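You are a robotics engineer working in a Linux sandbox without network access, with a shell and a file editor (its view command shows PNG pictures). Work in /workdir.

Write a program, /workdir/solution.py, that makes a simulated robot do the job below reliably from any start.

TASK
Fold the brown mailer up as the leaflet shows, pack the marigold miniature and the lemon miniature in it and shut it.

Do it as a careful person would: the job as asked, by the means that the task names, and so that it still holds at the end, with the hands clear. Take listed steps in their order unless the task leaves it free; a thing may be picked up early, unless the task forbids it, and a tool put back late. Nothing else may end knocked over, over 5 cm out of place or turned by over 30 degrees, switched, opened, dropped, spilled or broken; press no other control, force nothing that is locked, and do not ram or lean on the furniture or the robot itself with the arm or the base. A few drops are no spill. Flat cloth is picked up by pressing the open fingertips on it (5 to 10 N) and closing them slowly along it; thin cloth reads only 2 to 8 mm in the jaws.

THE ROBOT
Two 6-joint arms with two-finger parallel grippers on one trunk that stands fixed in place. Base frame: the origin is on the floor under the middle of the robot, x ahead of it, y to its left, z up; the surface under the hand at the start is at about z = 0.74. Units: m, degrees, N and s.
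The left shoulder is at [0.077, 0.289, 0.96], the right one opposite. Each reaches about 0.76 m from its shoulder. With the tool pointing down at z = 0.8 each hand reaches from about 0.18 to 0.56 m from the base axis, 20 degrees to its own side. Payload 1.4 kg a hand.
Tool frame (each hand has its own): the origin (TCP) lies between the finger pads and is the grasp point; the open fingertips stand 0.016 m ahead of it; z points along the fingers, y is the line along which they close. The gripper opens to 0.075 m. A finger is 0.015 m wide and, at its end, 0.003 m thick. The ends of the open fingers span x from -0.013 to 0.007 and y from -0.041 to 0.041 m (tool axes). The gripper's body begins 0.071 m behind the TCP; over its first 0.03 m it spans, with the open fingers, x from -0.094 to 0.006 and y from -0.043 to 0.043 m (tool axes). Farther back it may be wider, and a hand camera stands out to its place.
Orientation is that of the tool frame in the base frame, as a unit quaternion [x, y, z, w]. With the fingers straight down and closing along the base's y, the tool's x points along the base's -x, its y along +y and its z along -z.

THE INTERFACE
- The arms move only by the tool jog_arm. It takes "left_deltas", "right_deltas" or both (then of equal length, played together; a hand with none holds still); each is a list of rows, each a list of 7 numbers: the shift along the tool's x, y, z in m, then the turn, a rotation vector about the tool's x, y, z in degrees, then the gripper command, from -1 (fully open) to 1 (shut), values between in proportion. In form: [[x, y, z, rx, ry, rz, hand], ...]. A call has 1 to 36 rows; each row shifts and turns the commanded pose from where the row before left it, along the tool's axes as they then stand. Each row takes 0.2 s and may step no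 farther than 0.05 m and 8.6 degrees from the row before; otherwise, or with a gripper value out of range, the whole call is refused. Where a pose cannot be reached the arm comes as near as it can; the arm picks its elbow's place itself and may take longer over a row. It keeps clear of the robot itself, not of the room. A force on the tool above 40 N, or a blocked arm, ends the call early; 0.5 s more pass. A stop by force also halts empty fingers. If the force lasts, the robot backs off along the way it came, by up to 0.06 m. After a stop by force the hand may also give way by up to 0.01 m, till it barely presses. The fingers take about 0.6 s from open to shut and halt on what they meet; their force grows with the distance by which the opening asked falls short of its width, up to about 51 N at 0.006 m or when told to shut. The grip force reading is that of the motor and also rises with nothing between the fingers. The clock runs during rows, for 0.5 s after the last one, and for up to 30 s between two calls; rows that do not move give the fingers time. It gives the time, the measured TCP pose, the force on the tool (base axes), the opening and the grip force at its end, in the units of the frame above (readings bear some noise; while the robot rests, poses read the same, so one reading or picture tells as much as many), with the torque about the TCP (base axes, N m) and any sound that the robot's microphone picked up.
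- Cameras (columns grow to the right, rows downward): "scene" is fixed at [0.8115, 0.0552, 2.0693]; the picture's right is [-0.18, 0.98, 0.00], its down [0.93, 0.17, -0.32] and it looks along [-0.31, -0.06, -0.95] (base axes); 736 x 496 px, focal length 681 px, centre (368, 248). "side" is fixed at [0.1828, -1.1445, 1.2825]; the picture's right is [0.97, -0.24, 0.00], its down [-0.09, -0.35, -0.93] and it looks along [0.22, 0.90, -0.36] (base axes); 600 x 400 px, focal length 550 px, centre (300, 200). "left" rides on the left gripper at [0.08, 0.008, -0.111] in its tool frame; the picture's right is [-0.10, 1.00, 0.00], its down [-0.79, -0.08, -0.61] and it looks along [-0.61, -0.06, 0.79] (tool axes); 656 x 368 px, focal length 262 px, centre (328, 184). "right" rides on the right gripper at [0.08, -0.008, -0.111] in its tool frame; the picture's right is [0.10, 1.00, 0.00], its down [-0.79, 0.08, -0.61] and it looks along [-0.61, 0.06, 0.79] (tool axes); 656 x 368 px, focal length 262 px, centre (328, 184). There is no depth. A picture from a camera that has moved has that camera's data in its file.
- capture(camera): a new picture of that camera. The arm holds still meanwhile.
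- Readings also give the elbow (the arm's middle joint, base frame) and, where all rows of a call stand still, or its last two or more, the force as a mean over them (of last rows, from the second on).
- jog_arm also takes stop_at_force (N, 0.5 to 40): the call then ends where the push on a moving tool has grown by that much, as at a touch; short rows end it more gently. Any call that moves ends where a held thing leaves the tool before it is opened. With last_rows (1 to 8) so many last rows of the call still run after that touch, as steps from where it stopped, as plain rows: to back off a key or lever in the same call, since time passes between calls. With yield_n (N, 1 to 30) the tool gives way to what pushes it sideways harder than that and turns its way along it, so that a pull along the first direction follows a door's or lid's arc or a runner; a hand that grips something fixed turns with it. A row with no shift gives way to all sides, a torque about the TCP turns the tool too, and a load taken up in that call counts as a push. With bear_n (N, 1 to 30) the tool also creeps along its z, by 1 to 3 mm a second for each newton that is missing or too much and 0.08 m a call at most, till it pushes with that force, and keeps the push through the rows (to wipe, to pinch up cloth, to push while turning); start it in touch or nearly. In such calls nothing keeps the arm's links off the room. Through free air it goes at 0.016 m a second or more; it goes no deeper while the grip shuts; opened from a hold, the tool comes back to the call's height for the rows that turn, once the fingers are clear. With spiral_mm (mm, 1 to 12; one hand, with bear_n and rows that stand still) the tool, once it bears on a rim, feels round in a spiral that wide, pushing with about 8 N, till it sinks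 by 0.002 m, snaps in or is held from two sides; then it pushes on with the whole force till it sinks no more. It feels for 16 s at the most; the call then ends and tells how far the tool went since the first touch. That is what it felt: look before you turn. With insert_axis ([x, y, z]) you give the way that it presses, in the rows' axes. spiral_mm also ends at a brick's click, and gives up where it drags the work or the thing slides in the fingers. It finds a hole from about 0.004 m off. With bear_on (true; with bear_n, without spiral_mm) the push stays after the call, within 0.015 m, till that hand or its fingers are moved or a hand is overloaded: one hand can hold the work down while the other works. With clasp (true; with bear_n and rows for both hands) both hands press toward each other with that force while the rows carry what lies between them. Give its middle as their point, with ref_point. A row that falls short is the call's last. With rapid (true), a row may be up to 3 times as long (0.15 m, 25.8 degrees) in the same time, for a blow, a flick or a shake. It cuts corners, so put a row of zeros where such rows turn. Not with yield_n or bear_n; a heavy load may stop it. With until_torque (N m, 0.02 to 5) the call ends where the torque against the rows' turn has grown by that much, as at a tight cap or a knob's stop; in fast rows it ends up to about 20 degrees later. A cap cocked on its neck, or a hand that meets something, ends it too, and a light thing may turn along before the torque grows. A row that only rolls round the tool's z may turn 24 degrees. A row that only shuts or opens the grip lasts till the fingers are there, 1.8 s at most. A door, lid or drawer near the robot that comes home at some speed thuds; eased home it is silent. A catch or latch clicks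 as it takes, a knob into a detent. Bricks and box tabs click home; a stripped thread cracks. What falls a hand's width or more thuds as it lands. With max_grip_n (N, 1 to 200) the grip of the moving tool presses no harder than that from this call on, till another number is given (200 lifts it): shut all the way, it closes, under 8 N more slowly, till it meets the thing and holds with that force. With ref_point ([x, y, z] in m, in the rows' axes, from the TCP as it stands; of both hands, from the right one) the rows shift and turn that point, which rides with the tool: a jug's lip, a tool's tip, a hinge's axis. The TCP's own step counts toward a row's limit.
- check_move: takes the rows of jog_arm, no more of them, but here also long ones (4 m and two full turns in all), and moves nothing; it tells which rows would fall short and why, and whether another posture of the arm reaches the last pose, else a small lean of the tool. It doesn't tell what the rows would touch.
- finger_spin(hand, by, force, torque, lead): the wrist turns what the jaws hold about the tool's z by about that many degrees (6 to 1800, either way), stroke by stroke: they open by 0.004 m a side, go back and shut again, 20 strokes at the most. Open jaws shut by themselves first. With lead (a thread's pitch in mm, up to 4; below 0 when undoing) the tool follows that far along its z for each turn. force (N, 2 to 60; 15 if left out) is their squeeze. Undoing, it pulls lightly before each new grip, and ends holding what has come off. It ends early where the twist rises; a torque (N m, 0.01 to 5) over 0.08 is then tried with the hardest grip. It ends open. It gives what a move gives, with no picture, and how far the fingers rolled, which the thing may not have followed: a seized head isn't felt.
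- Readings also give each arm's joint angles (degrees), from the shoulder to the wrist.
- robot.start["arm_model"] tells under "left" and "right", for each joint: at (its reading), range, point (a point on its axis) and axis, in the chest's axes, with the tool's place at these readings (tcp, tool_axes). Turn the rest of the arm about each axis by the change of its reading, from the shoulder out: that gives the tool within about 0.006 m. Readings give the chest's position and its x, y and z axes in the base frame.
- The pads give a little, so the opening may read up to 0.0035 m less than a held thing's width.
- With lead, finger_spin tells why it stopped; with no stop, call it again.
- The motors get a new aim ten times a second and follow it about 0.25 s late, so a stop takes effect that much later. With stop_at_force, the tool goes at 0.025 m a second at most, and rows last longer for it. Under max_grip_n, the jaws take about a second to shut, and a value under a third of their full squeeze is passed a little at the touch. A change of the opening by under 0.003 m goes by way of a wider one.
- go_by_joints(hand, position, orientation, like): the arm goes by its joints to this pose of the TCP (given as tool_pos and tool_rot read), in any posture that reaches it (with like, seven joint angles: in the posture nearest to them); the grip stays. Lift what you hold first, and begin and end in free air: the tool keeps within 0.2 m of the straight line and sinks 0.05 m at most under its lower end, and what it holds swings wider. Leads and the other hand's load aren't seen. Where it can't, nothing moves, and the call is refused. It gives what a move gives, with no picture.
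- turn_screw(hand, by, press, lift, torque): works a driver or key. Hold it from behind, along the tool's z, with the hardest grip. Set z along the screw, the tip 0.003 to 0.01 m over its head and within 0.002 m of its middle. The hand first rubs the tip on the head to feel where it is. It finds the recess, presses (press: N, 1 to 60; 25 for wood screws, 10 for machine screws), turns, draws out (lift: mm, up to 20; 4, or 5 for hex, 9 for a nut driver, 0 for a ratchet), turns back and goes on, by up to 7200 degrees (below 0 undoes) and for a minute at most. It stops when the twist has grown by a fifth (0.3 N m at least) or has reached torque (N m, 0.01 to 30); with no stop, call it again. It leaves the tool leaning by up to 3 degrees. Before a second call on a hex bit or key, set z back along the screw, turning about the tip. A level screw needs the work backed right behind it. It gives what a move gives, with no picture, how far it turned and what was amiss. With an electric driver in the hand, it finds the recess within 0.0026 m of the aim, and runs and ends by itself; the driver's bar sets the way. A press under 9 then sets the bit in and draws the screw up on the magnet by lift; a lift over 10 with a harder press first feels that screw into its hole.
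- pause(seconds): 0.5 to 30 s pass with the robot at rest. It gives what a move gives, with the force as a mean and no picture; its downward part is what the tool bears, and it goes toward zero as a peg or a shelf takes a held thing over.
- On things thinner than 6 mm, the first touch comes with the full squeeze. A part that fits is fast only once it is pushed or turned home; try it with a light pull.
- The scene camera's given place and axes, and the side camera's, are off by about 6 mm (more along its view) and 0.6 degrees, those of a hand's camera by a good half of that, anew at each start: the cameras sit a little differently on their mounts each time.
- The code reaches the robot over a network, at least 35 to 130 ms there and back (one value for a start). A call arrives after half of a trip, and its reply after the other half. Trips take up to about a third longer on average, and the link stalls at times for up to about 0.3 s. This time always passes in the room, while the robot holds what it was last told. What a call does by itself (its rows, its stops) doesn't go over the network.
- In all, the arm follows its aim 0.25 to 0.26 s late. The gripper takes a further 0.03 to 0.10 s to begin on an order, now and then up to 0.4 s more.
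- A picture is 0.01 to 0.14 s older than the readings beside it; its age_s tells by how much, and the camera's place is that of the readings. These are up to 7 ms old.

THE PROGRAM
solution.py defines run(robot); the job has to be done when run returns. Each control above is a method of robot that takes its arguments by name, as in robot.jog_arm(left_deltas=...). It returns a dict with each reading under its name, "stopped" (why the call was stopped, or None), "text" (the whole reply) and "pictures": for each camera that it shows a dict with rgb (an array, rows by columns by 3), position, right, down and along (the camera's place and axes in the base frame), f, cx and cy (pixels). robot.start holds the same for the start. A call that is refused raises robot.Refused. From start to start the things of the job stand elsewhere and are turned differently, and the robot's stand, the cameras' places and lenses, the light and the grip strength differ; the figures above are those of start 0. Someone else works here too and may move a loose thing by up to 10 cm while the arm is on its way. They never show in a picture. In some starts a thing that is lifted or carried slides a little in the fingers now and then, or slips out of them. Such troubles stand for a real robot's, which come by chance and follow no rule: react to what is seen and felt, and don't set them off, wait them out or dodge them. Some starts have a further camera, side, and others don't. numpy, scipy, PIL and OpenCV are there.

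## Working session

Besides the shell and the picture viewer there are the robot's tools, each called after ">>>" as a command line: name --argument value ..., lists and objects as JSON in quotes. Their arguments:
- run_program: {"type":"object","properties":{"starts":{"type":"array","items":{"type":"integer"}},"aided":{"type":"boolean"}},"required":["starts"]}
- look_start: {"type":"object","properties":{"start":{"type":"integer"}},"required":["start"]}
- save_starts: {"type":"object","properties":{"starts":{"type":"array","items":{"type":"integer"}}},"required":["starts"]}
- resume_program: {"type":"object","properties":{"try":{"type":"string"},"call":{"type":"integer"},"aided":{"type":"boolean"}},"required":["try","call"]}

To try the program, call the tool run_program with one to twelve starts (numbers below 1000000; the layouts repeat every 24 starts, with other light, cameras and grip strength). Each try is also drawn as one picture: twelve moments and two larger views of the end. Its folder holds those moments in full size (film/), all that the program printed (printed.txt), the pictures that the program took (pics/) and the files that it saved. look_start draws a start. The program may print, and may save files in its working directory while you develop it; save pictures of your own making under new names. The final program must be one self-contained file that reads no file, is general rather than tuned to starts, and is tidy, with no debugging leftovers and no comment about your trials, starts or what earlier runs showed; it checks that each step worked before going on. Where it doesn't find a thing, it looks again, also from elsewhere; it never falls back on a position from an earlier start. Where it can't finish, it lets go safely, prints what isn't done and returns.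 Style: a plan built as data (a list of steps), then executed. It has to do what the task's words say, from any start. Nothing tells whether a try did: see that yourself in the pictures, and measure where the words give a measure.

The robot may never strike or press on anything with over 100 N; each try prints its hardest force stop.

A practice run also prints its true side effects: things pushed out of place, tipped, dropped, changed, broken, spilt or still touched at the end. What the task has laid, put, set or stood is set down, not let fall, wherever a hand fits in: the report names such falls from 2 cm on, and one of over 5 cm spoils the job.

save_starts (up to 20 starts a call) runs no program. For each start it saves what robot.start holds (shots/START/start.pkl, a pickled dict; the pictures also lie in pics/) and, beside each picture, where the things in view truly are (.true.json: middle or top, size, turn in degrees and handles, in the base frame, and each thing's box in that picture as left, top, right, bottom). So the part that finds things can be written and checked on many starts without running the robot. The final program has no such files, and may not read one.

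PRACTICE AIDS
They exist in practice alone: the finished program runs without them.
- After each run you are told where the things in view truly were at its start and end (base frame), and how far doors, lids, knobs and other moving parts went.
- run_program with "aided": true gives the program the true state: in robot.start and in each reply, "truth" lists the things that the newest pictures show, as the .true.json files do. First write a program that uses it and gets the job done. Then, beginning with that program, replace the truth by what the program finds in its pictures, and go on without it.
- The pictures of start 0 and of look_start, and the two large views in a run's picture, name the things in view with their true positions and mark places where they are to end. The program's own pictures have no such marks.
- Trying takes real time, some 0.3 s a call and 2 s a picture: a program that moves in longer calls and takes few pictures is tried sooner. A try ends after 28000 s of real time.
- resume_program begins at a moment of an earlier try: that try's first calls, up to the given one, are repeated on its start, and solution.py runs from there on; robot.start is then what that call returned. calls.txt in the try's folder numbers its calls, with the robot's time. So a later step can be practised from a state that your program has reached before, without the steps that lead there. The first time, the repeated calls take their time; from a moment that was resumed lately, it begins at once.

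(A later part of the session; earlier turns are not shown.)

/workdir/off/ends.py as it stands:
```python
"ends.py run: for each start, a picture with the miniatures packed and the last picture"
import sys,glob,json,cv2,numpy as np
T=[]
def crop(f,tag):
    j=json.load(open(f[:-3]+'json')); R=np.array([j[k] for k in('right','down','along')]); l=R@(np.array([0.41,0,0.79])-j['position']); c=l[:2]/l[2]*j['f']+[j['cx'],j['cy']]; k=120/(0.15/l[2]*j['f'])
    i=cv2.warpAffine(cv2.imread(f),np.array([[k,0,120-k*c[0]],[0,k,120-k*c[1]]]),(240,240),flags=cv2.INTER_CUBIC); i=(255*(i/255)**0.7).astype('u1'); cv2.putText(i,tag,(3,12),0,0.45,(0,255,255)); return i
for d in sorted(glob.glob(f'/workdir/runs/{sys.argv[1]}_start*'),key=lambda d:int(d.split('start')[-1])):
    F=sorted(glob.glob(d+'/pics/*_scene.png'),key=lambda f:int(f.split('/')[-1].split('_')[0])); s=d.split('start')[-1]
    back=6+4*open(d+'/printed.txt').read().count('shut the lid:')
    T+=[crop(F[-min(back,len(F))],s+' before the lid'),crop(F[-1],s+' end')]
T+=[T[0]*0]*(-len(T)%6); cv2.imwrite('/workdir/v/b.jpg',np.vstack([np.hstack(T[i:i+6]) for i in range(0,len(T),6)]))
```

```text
Trouble in trying to fold the back wall: the finger did not meet the flap's edge
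Trouble in trying to pack the lemon miniature: stopped in row 3 (right hand): the held thing left the tool; the commanded pose is now the measured one
Trouble in trying to pack the lemon miniature: stopped in row 11 (right hand): the held thing left the tool; the commanded pose is now the measured one

start 116: the program ran to its end; ended at 991 s after 611 calls; force stops 0; side effects: none; picture: runs/078_start116/film.png
truly, at the start (base frame, m): brown mailer middle [0.452, -0.129, 0.741], turned -117.0 degrees; marigold miniature middle [0.409, 0.238, 0.748], turned 137.0 degrees; brown mailer inside top [0.455, -0.13, 0.742], turned -117.0 degrees; lemon miniature middle [0.486, -0.418, 0.748], turned -75.0 degrees; brown mailer right inner wall middle [0.371, -0.285, 0.741], turned to 0.0 degrees (shut 90.0, open 0.0); brown mailer right wall top middle [0.384, -0.26, 0.741], turned to 0.0 degrees (shut 90.0, open 0.0); brown mailer right outer wall middle [0.398, -0.234, 0.741], turned to -0.0 degrees (shut 90.0, open 0.0); brown mailer right front ear middle [0.33, -0.192, 0.741], turned to -0.0 degrees (shut 90.0, open 0.0); brown mailer right back ear middle [0.471, -0.264, 0.741], turned to 0.0 degrees (shut 90.0, open 0.0); brown mailer right lid wing middle [0.548, -0.294, 0.741], turned to 0.0 degrees (shut 90.0, open 0.0); brown mailer front wall middle [0.38, -0.092, 0.741], turned to 0.0 degrees (shut 90.0, open 0.0); brown mailer back wall middle [0.523, -0.166, 0.741], turned to -0.0 degrees (shut 90.0, open 0.0); brown mailer left front ear middle [0.433, 0.007, 0.741], turned to -0.0 degrees (shut 90.0, open 0.0); brown mailer lid middle [0.594, -0.202, 0.741], turned to -0.0 degrees (shut 90.0, open 0.0); brown mailer left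 outer wall middle [0.506, -0.024, 0.741], turned to -0.0 degrees (shut 90.0, open 0.0); brown mailer left wall top middle [0.519, 0.002, 0.741], turned to 0.0 degrees (shut 90.0, open 0.0)
truly, at the end (base frame, m): brown mailer middle [0.385, -0.001, 0.741], turned -80.0 degrees; brown mailer left wall top middle [0.37, 0.086, 0.795], turned to 88.6 degrees (shut 90.0, open 0.0); brown mailer right wall top middle [0.401, -0.088, 0.795], turned to 87.0 degrees (shut 90.0, open 0.0); brown mailer right front ear middle [0.37, -0.094, 0.768], turned to 89.4 degrees (shut 90.0, open 0.0); brown mailer left outer wall middle [0.369, 0.089, 0.768], turned to 89.5 degrees (shut 90.0, open 0.0); brown mailer left front ear middle [0.338, 0.081, 0.768], turned to 89.4 degrees (shut 90.0, open 0.0); brown mailer left inner wall middle [0.37, 0.084, 0.769], turned to 91.5 degrees (shut 90.0, open 0.0); brown mailer left lid wing middle [0.376, 0.082, 0.773], turned to 88.0 degrees (shut 90.0, open 0.0); brown mailer right outer wall middle [0.401, -0.091, 0.768], turned to 89.4 degrees (shut 90.0, open 0.0); brown mailer left back ear middle [0.402, 0.092, 0.769], turned to 89.4 degrees (shut 90.0, open 0.0); brown mailer right inner wall middle [0.401, -0.086, 0.769], turned to 92.2 degrees (shut 90.0, open 0.0); brown mailer right lid wing middle [0.406, -0.082, 0.773], turned to 88.9 degrees (shut 90.0, open 0.0); brown mailer front wall middle [0.331, -0.011, 0.768], turned to 86.4 degrees (shut 90.0, open 0.0); brown mailer tuck flap middle [0.338, -0.01, 0.767], turned to 80.5 degrees (shut 90.0, open 0.0)
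truly, parts that move: brown mailer right inner wall turns from 90 (shut) to 0 (open) degrees: 0 at the start, -0.1 to 107.9 on the way, 92.2 at the end; brown mailer right wall top turns from 90 (shut) to 0 (open) degrees: 0 at the start, 0 to 102.1 on the way, 87 at the end; brown mailer right outer wall turns from 90 (shut) to 0 (open) degrees: -0 at the start, -0.6 to 90.6 on the way, 89.4 at the end; brown mailer right front ear turns from 90 (shut) to 0 (open) degrees: -0 at the start, -20.6 to 145.7 on the way, 89.4 at the end; brown mailer right back ear turns from 90 (shut) to 0 (open) degrees: 0 at the start, -11.9 to 154.4 on the way, 89.4 at the end; brown mailer right lid wing turns from 90 (shut) to 0 (open) degrees: 0 at the start, 0 to 165 on the way, 88.9 at the end; brown mailer front wall turns from 90 (shut) to 0 (open) degrees: 0 at the start, -0.2 to 150 on the way, 86.4 at the end; brown mailer back wall turns from 90 (shut) to 0 (open) degrees: -0 at the start, -0.1 to 143.7 on the way, 84 at the end

start 117: the program ran to its end; ended at 985 s after 618 calls; force stops 0; side effects: none; picture: runs/078_start117/film.png
truly, at the start (base frame, m): brown mailer middle [0.49, 0.075, 0.741], turned -75.0 degrees; marigold miniature middle [0.44, 0.344, 0.748], turned 88.0 degrees; brown mailer inside top [0.494, 0.076, 0.742], turned -75.0 degrees; lemon miniature middle [0.545, -0.211, 0.748], turned 178.0 degrees; brown mailer right front ear middle [0.442, -0.052, 0.741], turned to -0.0 degrees (shut 90.0, open 0.0); brown mailer front wall middle [0.413, 0.055, 0.741], turned to 0.0 degrees (shut 90.0, open 0.0); brown mailer right outer wall middle [0.52, -0.039, 0.741], turned to -0.0 degrees (shut 90.0, open 0.0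); brown mailer right wall top middle [0.527, -0.067, 0.741], turned to 0.0 degrees (shut 90.0, open 0.0); brown mailer right inner wall middle [0.534, -0.095, 0.741], turned to 0.0 degrees (shut 90.0, open 0.0); brown mailer left front ear middle [0.386, 0.164, 0.741], turned to -0.0 degrees (shut 90.0, open 0.0); brown mailer right back ear middle [0.595, -0.013, 0.741], turned to 0.0 degrees (shut 90.0, open 0.0); brown mailer left outer wall middle [0.461, 0.19, 0.741], turned to -0.0 degrees (shut 90.0, open 0.0); brown mailer back wall middle [0.568, 0.096, 0.741], turned to -0.0 degrees (shut 90.0, open 0.0); brown mailer left wall top middle [0.453, 0.218, 0.741], turned to 0.0 degrees (shut 90.0, open 0.0); brown mailer left inner wall middle [0.446, 0.246, 0.741], turned to 0.0 degrees (shut 90.0, open 0.0); brown mailer left back ear middle [0.539, 0.203, 0.741], turned to 0.0 degrees (shut 90.0, open 0.0)
truly, at the end (base frame, m): brown mailer right wall top middle [0.413, -0.107, 0.795], turned to 88.1 degrees (shut 90.0, open 0.0); brown mailer left wall top middle [0.399, 0.07, 0.795], turned to 87.6 degrees (shut 90.0, open 0.0); brown mailer right front ear middle [0.381, -0.109, 0.768], turned to 89.4 degrees (shut 90.0, open 0.0); brown mailer left front ear middle [0.366, 0.068, 0.768], turned to 89.4 degrees (shut 90.0, open 0.0); brown mailer right outer wall middle [0.414, -0.109, 0.768], turned to 89.4 degrees (shut 90.0, open 0.0); brown mailer left outer wall middle [0.398, 0.073, 0.768], turned to 89.5 degrees (shut 90.0, open 0.0); brown mailer right inner wall middle [0.413, -0.104, 0.769], turned to 91.2 degrees (shut 90.0, open 0.0); brown mailer left inner wall middle [0.399, 0.068, 0.769], turned to 92.4 degrees (shut 90.0, open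 0.0); brown mailer right lid wing middle [0.419, -0.1, 0.773], turned to 88.9 degrees (shut 90.0, open 0.0); brown mailer left lid wing middle [0.405, 0.065, 0.773], turned to 88.1 degrees (shut 90.0, open 0.0); brown mailer front wall middle [0.351, -0.023, 0.768], turned to 85.5 degrees (shut 90.0, open 0.0); brown mailer tuck flap middle [0.358, -0.022, 0.767], turned to 80.4 degrees (shut 90.0, open 0.0)
truly, parts that move: brown mailer right front ear turns from 90 (shut) to 0 (open) degrees: -0 at the start, -19.1 to 145.8 on the way, 89.4 at the end; brown mailer front wall turns from 90 (shut) to 0 (open) degrees: 0 at the start, -0.7 to 149.4 on the way, 85.5 at the end; brown mailer right outer wall turns from 90 (shut) to 0 (open) degrees: -0 at the start, -1 to 90.4 on the way, 89.4 at the end; brown mailer right wall top turns from 90 (shut) to 0 (open) degrees: 0 at the start, 0 to 98.9 on the way, 88.1 at the end; brown mailer right inner wall turns from 90 (shut) to 0 (open) degrees: 0 at the start, 0 to 107.8 on the way, 91.2 at the end; brown mailer left front ear turns from 90 (shut) to 0 (open) degrees: -0 at the start, -19.1 to 143.9 on the way, 89.4 at the end; brown mailer right back ear turns from 90 (shut) to 0 (open) degrees: 0 at the start, -6.7 to 150.9 on the way, 89.4 at the end; brown mailer left outer wall turns from 90 (shut) to 0 (open) degrees: -0 at the start, -1.9 to 90.6 on the way, 89.5 at the end

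start 119: the program ran to its end; ended at 1018 s after 619 calls; force stops 0; side effects: none; picture: runs/078_start119/film.png
truly, at the start (base frame, m): brown mailer middle [0.417, 0.144, 0.741], turned -116.0 degrees; marigold miniature middle [0.452, 0.406, 0.748], turned 17.0 degrees; brown mailer inside top [0.42, 0.142, 0.742], turned -116.0 degrees; lemon miniature middle [0.418, -0.204, 0.748], turned 41.0 degrees; brown mailer left front ear middle [0.394, 0.278, 0.741], turned to -0.0 degrees (shut 90.0, open 0.0); brown mailer front wall middle [0.345, 0.178, 0.741], turned to 0.0 degrees (shut 90.0, open 0.0); brown mailer left outer wall middle [0.468, 0.25, 0.741], turned to -0.0 degrees (shut 90.0, open 0.0); brown mailer left wall top middle [0.48, 0.276, 0.741], turned to 0.0 degrees (shut 90.0, open 0.0); brown mailer left inner wall middle [0.493, 0.302, 0.741], turned to 0.0 degrees (shut 90.0, open 0.0); brown mailer left back ear middle [0.536, 0.21, 0.741], turned to 0.0 degrees (shut 90.0, open 0.0); brown mailer right front ear middle [0.298, 0.077, 0.741], turned to -0.0 degrees (shut 90.0, open 0.0); brown mailer back wall middle [0.49, 0.109, 0.741], turned to -0.0 degrees (shut 90.0, open 0.0); brown mailer right outer wall middle [0.366, 0.037, 0.741], turned to -0.0 degrees (shut 90.0, open 0.0); brown mailer left lid wing middle [0.607, 0.166, 0.741], turned to 0.0 degrees (shut 90.0, open 0.0); brown mailer right wall top middle [0.353, 0.011, 0.741], turned to 0.0 degrees (shut 90.0, open 0.0); brown mailer right back ear middle [0.44, 0.009, 0.741], turned to 0.0 degrees (shut 90.0, open 0.0)
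truly, at the end (base frame, m): brown mailer middle [0.398, -0.01, 0.741], turned -84.0 degrees; brown mailer right wall top middle [0.407, -0.099, 0.795], turned to 87.6 degrees (shut 90.0, open 0.0); brown mailer right front ear middle [0.375, -0.102, 0.768], turned to 89.4 degrees (shut 90.0, open 0.0); brown mailer left wall top middle [0.388, 0.078, 0.795], turned to 86.5 degrees (shut 90.0, open 0.0); brown mailer right outer wall middle [0.408, -0.101, 0.768], turned to 89.4 degrees (shut 90.0, open 0.0); brown mailer right inner wall middle [0.407, -0.096, 0.769], turned to 91.6 degrees (shut 90.0, open 0.0); brown mailer right lid wing middle [0.412, -0.092, 0.773], turned to 88.9 degrees (shut 90.0, open 0.0); brown mailer left front ear middle [0.356, 0.074, 0.768], turned to 89.4 degrees (shut 90.0, open 0.0); brown mailer left outer wall middle [0.388, 0.08, 0.768], turned to 89.5 degrees (shut 90.0, open 0.0); brown mailer left inner wall middle [0.388, 0.075, 0.769], turned to 93.5 degrees (shut 90.0, open 0.0); brown mailer left lid wing middle [0.394, 0.073, 0.773], turned to 88.1 degrees (shut 90.0, open 0.0); brown mailer front wall middle [0.342, -0.016, 0.768], turned to 84.9 degrees (shut 90.0, open 0.0); brown mailer tuck flap middle [0.349, -0.016, 0.767], turned to 80.7 degrees (shut 90.0, open 0.0); brown mailer lid middle [0.404, -0.01, 0.793], turned to 98.0 degrees (shut 90.0, open 0.0)
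truly, parts that move: brown mailer left front ear turns from 90 (shut) to 0 (open) degrees: -0 at the start, -9.8 to 148.3 on the way, 89.4 at the end; brown mailer front wall turns from 90 (shut) to 0 (open) degrees: 0 at the start, -0.8 to 145.8 on the way, 84.9 at the end; brown mailer left outer wall turns from 90 (shut) to 0 (open) degrees: -0 at the start, -0.6 to 90.5 on the way, 89.5 at the end; brown mailer left wall top turns from 90 (shut) to 0 (open) degrees: 0 at the start, -0.9 to 98.4 on the way, 86.5 at the end; brown mailer left inner wall turns from 90 (shut) to 0 (open) degrees: 0 at the start, -1 to 108 on the way, 93.5 at the end; brown mailer left back ear turns from 90 (shut) to 0 (open) degrees: 0 at the start, -3.7 to 156.6 on the way, 89.4 at the end; brown mailer right front ear turns from 90 (shut) to 0 (open) degrees: -0 at the start, -9.8 to 148.4 on the way, 89.4 at the end; brown mailer back wall turns from 90 (shut) to 0 (open) degrees: -0 at the start, -0.1 to 142.7 on the way, 84.2 at the end
```

```bash
cd /workdir; cp solution.py /tmp/solution_078.py; rm -rf /tmp/src_078; cp -r src /tmp/src_078; python off/ends.py 078; ls runs/078_start102/pics | grep png | tail -75 | tr '\n' ' '; echo; tail -215 runs/078_start102/calls.txt | head -90 | tr '\n' ';' | sed 's/ s jog_arm/j/g; s/ s capture/c/g; s/ s pause/p/g'
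```

```text
419_right.png 433_scene.png 434_side.png 435_right.png 455_scene.png 456_side.png 457_left.png 458_right.png 459_scene.png 461_left.png 472_scene.png 473_side.png 474_right.png 484_left.png 487_scene.png 488_side.png 489_left.png 490_right.png 491_scene.png 493_scene.png 494_side.png 499_scene.png 504_scene.png 509_scene.png 514_scene.png 519_scene.png 524_scene.png 532_scene.png 533_side.png 534_left.png 535_right.png 537_scene.png 538_side.png 539_left.png 540_right.png 541_scene.png 543_scene.png 548_scene.png 553_scene.png 558_scene.png 563_scene.png 568_scene.png 573_scene.png 581_scene.png 582_side.png 583_left.png 584_right.png 586_scene.png 587_side.png 588_left.png 589_right.png 590_scene.png 592_scene.png 597_scene.png 602_scene.png 607_scene.png 612_scene.png 617_scene.png 622_scene.png 630_scene.png 631_side.png 632_left.png 633_right.png 635_scene.png 636_side.png 637_left.png 638_right.png 639_scene.png 641_scene.png 646_scene.png 651_scene.png 656_scene.png 661_scene.png 666_scene.png 671_scene.png 
430 678.1j;431 678.9j;432 679.7j;433 680.4j;434 681.2j;435 683.3j;436 684.5j;437 686.6j;438 686.7c;439 686.7c;440 686.8c;441 689.5j;442 691.3j;443 692.3j;444 693.0j;445 693.8j;446 694.5j;447 696.1j;448 698.1j;449 699.4j;450 699.5c;451 702.0j;452 703.8j;453 703.8c;454 703.9c;455 704.0c;456 704.0c;457 704.9c;458 707.4j;459 707.4c;460 708.0c;461 710.4j;462 715.0j;463 717.1j;464 718.9j;465 718.9c;466 721.3j;467 725.9j;468 728.1j;469 729.9j;470 729.9c;471 732.3j;472 736.9j;473 739.0j;474 740.8j;475 740.8c;476 743.3j;477 747.9j;478 750.0j;479 751.8j;480 751.8c;481 754.2j;482 758.8j;483 760.9j;484 762.7j;485 762.7c;486 765.1j;487 769.8j;488 771.9j;489 773.7j;490 773.7c;491 775.5j;492 776.3j;493 777.8j;494 779.2j;495 780.0j;496 781.5j;497 782.9j;498 782.9c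;499 783.0c;500 783.0c;501 783.1c;502 786.1j;503 786.2c;504 786.2c;505 786.3c;506 786.4c;507 787.3c;508 789.7j;509 789.7c;510 792.1j;511 796.7j;512 799.1j;513 800.8j;514 800.9c;515 803.3j;516 807.8j;517 810.0j;518 811.8j;519 811.8c;
```

View /workdir/v/b.jpg

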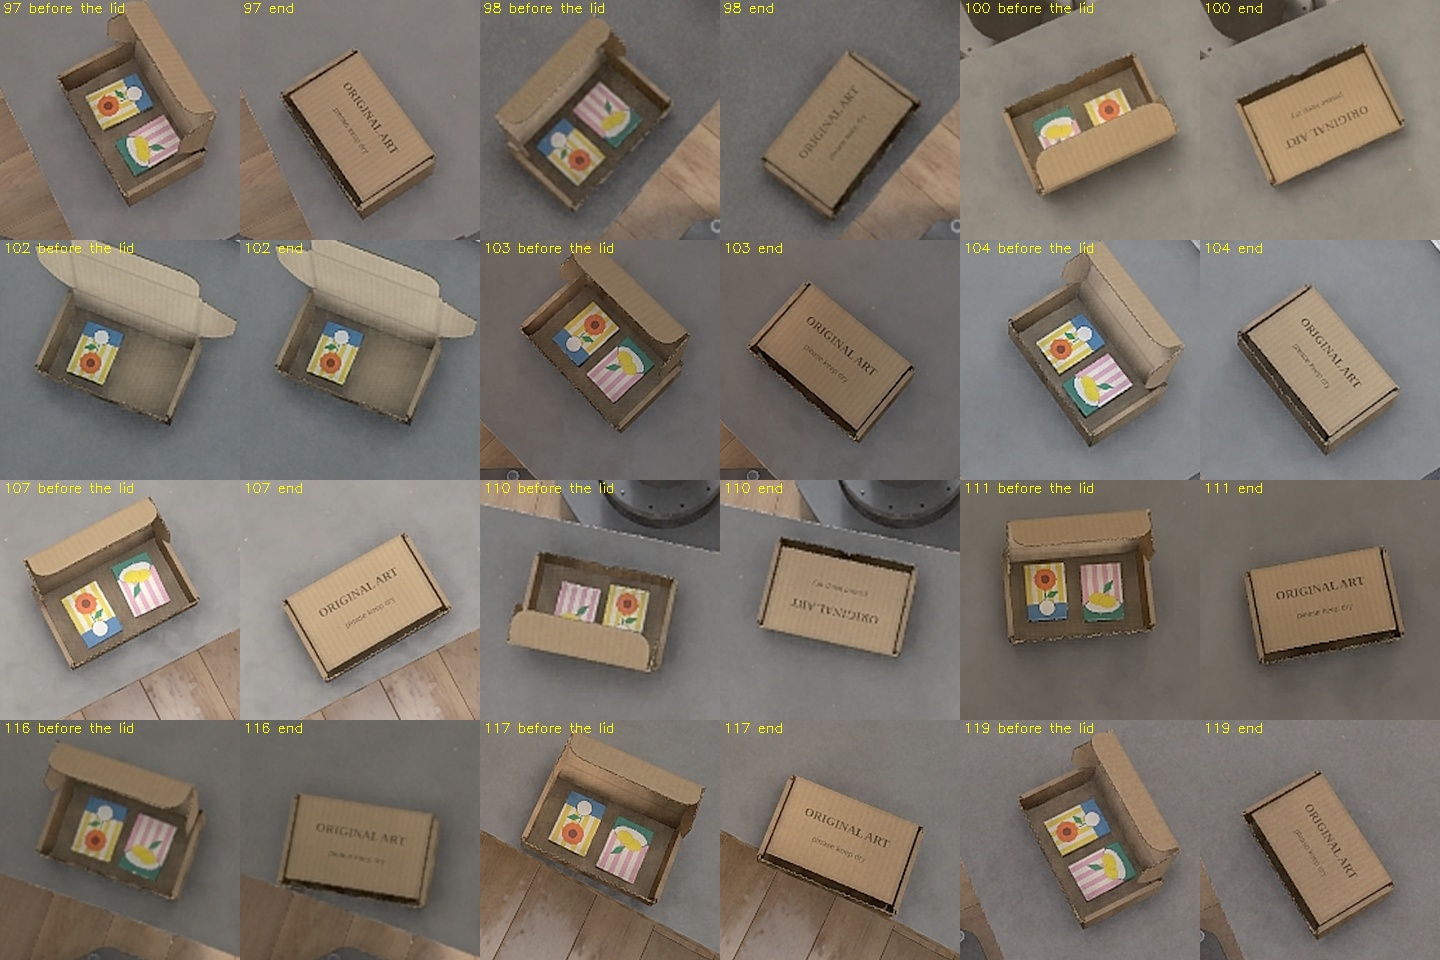

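View /workdir/runs/078_start102/film.png

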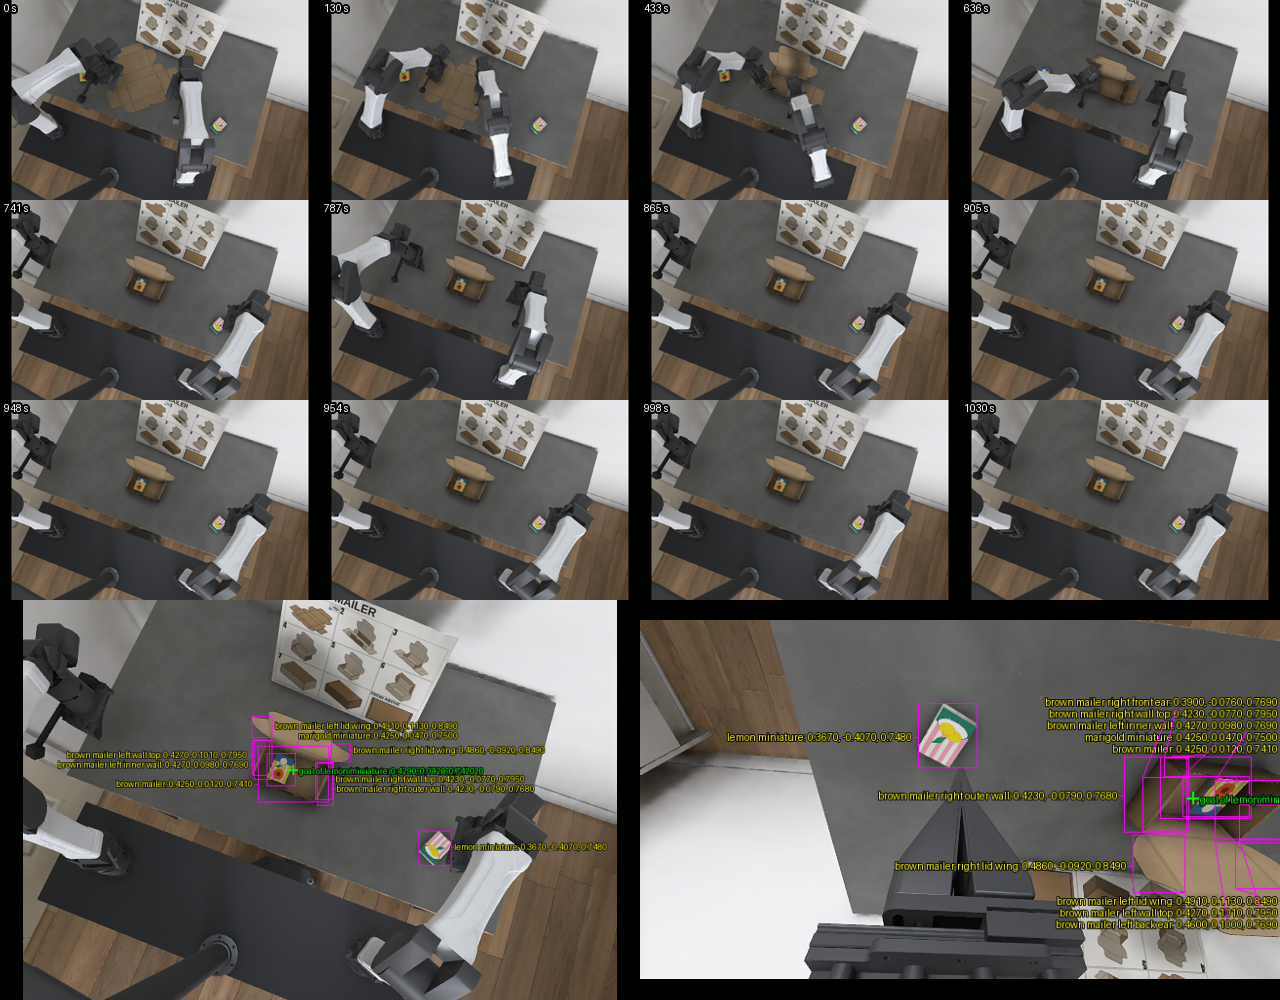

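```bash
cd /workdir; cmp solution.py /tmp/solution_078.py && echo same; wc -l src/*.py solution.py; cat src/6_pack.py
```

```text
same
   391 src/1_arm.py
    98 src/2_mailer.py
   245 src/3_see.py
   134 src/4_watch.py
   415 src/5_fold.py
   208 src/6_pack.py
   194 src/7_lid.py
    70 src/8_job.py
  1755 solution.py
  3510 total


# ---------------------------------------------------------------- the miniatures

# Each painting: its ground, the band across its foot, and blots given by colour, middle and half axes in mm
Painting = namedtuple("Painting", "ground band blots")
PAINTINGS = {
    "marigold": Painting((220, 208, 135), (63, 115, 168), (
        ((224, 224, 224), (0, -21), (10, 10)), ((211, 97, 48), (0, 16.5), (14, 14)),
        ((110, 49, 30), (0, 16.5), (5.5, 5.5)), ((70, 125, 70), (8, -4), (6, 4)))),
    "lemon": Painting((210, 182, 190), (52, 115, 99), (
        ((215, 215, 215), (0, -17.5), (22, 11)), ((215, 195, 47), (-7, -9), (11, 8.5)),
        ((215, 195, 47), (6, -13.5), (11, 8.5)), ((70, 125, 90), (8, 6), (4, 7)))),
}
MINIATURE = vec(0.052, 0.074, 0.016)


def hues(rgb):
    """Colour in terms that the light shifts but does not scale."""
    r, g, b = np.moveaxis(np.log(rgb), -1, 0)
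    return np.stack([1.6 * (r - g), g - b, 0.4 * (r + g)], -1).astype(np.float32)


def painted(painting, yaw, cell):
    """A miniature as seen from above, with a dark margin, and the mask that holds both."""
    steps = np.arange(-round(0.05 / cell), round(0.05 / cell) + 1) * cell * 1000
    x, y = np.moveaxis(np.stack(np.meshgrid(steps, steps, indexing="ij"), -1) @ yawed(yaw)[:2, :2], -1, 0)
    beyond = np.maximum(abs(x) - 500 * MINIATURE[0], abs(y) - 500 * MINIATURE[1])
    rgb = np.where((y < -16.5)[..., None], painting.band, painting.ground).astype(np.float32)
    for colour, (mx, my), (rx, ry) in painting.blots:
        rgb[np.hypot((x - mx) / rx, (y - my) / ry) < 1] = colour
    rgb[beyond > 0] = 95
    return hues(cv2.GaussianBlur(rgb, (0, 0), 0.003 / cell) + 6), (beyond < 3).astype(np.float32)


def match_painting(view, painting, centre, halves, height, cell, yaws):
    """The best score (1 is perfect), x, y and yaw of a painting on a level patch of a view."""
    xs, ys = (np.arange(c - half - 0.05, c + half + 0.05 + 2 * cell, cell) for c, half in zip(centre, halves))
    pixels = view.pixels(np.stack([*np.meshgrid(xs, ys, indexing="ij"), np.full((len(xs), len(ys)), height)], -1)).astype(np.float32)
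    image = hues(cv2.GaussianBlur(cv2.remap(view.smooth, pixels, None, cv2.INTER_LINEAR, borderValue=(90, 90, 90)), (0, 0), 0.0025 / cell))
    found = []
    for yaw in yaws:
        shape, mask = painted(painting, yaw, cell)
        shape = (shape - shape[mask > 0].mean(0)) * mask[..., None]
        sums = [cv2.matchTemplate(np.ascontiguousarray(layer), mask, cv2.TM_CCORR) for layer in (*np.moveaxis(image, -1, 0), (image ** 2).sum(-1))]
        variance = sums[3] - sum(total ** 2 for total in sums[:3]) / mask.sum()
        scores = (2 * cv2.matchTemplate(image, shape, cv2.TM_CCORR) - variance) / (shape ** 2).sum()
        i, j = np.unravel_index(scores.argmax(), scores.shape)
        found.append((scores.max(), xs[i + len(mask) // 2], ys[j + len(mask) // 2], yaw))
    return max(found)


def find_painting(view, painting, centre=(0.45, 0), halves=(0.25, 0.6), height=TABLE + MINIATURE[2]):
    _, x, y, yaw = match_painting(view, painting, centre, halves, height, 0.003, range(-180, 180, 12))
    return match_painting(view, painting, (x, y), (0.008, 0.008), height, 0.001, np.arange(yaw - 12, yaw + 12.1, 1.5))


GRASP = At(0, -3, 0, (0, -32, -90), 75)
CAMERA_CORNER = vec(0.1, 0, -0.12)
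IN_THE_TRAY = 35
OVER_THE_TRAY = At(10, -48, 100, (0, -14, -90), 75)
BESIDE_THE_TRAY = At(170, -30, 100, GRASP.lean, 64)


class Packer(Folder):
    def __init__(self, robot):
        super().__init__(robot)
        self.slots = {}    # for each miniature, the hand whose half of the tray it goes to

    def locate(self, name, camera, enough=0.68, **where):
        score, x, y, yaw = find_painting(self.view(camera), PAINTINGS[name], **where)
        return Frame(x=x, y=y, yaw=yaw) if score > enough else None

    def search(self, name):
        """Where a miniature lies: by the scene camera, then by all cameras with the arms in two other places."""
        found = self.locate(name, "scene")
        for place in (REST, TUCKED_IN):
            if not found:
                self.rest(place)
                found = next(filter(None, (self.locate(name, camera) for camera in (*self.fixed, "left", "right"))), None)
        if found is not None and self.left.wanted.position[1] < 0.15:
            self.rest()
        return found

    def find(self, name):
        place = self.search(name)
        if not place:
            raise Trouble(f"the {name} miniature is nowhere to be seen")
        return place

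    def in_tray(self, place):
        return self.locked and (abs(self.mailer.axes.T @ (place.centre - self.mailer.centre)) < (0.07, 0.036, 1)).all()

    def graspable(self, hand, place):
        """The miniature's frame, turned so that the hand best reaches it from its -v end; None if it cannot."""
        def ease(frame):
            pose = hand.pose_at(GRASP, frame)
            x, y, _ = pose.position + pose.axes @ CAMERA_CORNER
            room = min(x - 0.22, 0.58 - abs(y), abs(y - self.mailer["y"]) - 0.17 if self.mailer["back"] > 30 else 1)
            return min(hand.margin(pose), hand.margin(hand.pose_at(GRASP._replace(z=60), frame)), 4 + 500 * room)

        best = max((Frame(place, yaw=place["yaw"] + turn) for turn in (0, 180)), key=ease)
        return best if ease(best) > 4 else None

    def slide(self, hand, place, goal):
        """Press a fingertip on a miniature and draw it a little toward a place."""
        start, shift = place.centre + UP * MINIATURE[2], goal.centre - place.centre
        shift *= min(1, 0.07 / np.linalg.norm(shift))
        hand.go(hand.upright(start + 0.05 * UP), hand.upright(start + 0.012 * UP), step=FAST)
        hand.settle()
        hand.go(hand.upright(start), hand.upright(start, -5 * UP), hand.upright(start + shift, 2 * unit(shift) - 5 * UP), step=CREEP)
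        hand.go(hand.upright(hand.fingertips), hand.upright(hand.fingertips + 0.05 * UP), step=SLOW)

    def reach_for(self, name, place):
        """Bring a hand over a miniature, till its own camera agrees on where that lies."""
        for _ in range(6):
            hand = self.left if place["y"] > self.mailer["y"] else self.right
            frame = self.graspable(hand, place)
            if frame:
                hand.go(*(hand.pose_at(GRASP._replace(z=z), frame) for z in (90, 60)), step=FAST)
                hand.settle()
                seen = self.locate(name, hand.name, centre=place.centre, halves=(0.12, 0.12))
                if seen and seen.near(place, 0.015, 10):
                    return hand, Frame(seen, yaw=frame["yaw"] + wrap(seen["yaw"] - place["yaw"]))
            else:
                self.slide(hand, place, Frame(x=0.44, y=hand.sign * 0.36))
                seen = None
            if not seen:
                self.rest()
            place = seen or self.find(name)
        raise Trouble(f"could not get a hand to the {name} miniature")

    def pick(self, name, place):
        """Gives the hand that holds the miniature; its load is its place when the miniature stands on the table."""
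        hand, frame = self.reach_for(name, place)
        with hand.working_in(frame):
            hand.go(GRASP._replace(z=28))
            hold = GRASP._replace(z=hand.feel(*GRASP[:2], GRASP.lean, GRASP.gap) + 2)
            hand.go(hold, step=CREEP)
            hand.grip(0, max_grip_n=35)
            hand.load = hold._replace(gap=0)
            self.carry(hand, dict(z=25), step=SLOW)
        return hand

    def holds_miniature(self, hand):
        return hand.load and abs(hand.opening - 1000 * MINIATURE[0]) < 5

    def carry(self, hand, *places, **options):
        if self.holds_miniature(hand):
            hand.go(*(hand.load._replace(**place) for place in places), carrying=True, **options)
        if not self.holds_miniature(hand):
            raise Slip("the jaws do not hold the miniature")

    def set_down(self, hand, u=0, v=0, floor=0):
        hold = hand.load._replace(u=u, v=v)
        hand.go(hold._replace(z=hand.feel(u, v, hold.lean, level=hold.z + floor)))
        hand.grip(64, max_grip_n=200)
        hand.load = None
        hand.go(hold._replace(v=v - 4, z=30, gap=64), hold._replace(v=v - 14, z=80, gap=64), step=0.012)

    def put_aside(self, hand):
        spots = [(x, hand.sign * y) for y in (0.36, 0.4, 0.44, 0.48) for x in (0.45, 0.49, 0.53)]
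        x, y = max(spots, key=lambda spot: min(self.room_at(*spot), 0.12))
        with hand.working_in(Frame(x=x, y=y, yaw=-90)):
            self.carry(hand, dict(z=25))
            self.set_down(hand)
        self.rest()

    def room_at(self, x, y):
        """How far a place lies from what the blank and the hands will sweep."""
        outline = RIM[::3, :2] / 1000
        frames = [self.mailer.toward(self.sideways if self.mailer["lying"] else HOME, t) for t in np.linspace(0, 1, 8)]
        swept = np.vstack([outline @ frame.axes[:2, :2].T + frame.centre[:2] for frame in frames])
        return min(np.linalg.norm(swept - (x, y), axis=1).min(), abs(y) - 0.2)

    def set_aside(self, name):
        """Move a miniature out of the way if it lies in it."""
        place = self.find(name)
        if self.room_at(place["x"], place["y"]) < 0.08:
            self.put_aside(self.pick(name, place))

    def put_in(self, hand, name):
        taken = [owner for other, owner in self.slots.items() if other != name]
        self.slots[name] = self.other(hand) if hand in taken else hand
        u = IN_THE_TRAY if self.slots[name] is hand else -IN_THE_TRAY
        self.carry(hand, dict(u=190, v=-25, z=30))
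        self.look()
        self.carry(hand, dict(u=150, v=-20, z=78), dict(u=u, v=-8, z=78))
        hand.settle()
        self.set_down(hand, u, -4, floor=1.5)

    def seen_in_tray(self, hand, name):
        hand.go(OVER_THE_TRAY)
        seen = self.locate(name, hand.name, enough=0.4, centre=self.mailer.centre, halves=(0.07, 0.1))
        hand.go(BESIDE_THE_TRAY)
        return seen and self.in_tray(seen)

    def pack(self, name):
        place = self.search(name)
        if place and not self.in_tray(place):
            hand = self.pick(name, place)
            self.put_in(hand, name)
        else:
            hand = self.slots.get(name, self.right)
            hand.go(BESIDE_THE_TRAY)
        if not self.seen_in_tray(hand, name):
            raise Trouble(f"the {name} miniature is not in the tray")
        self.face_mailer("back", "lid")
```

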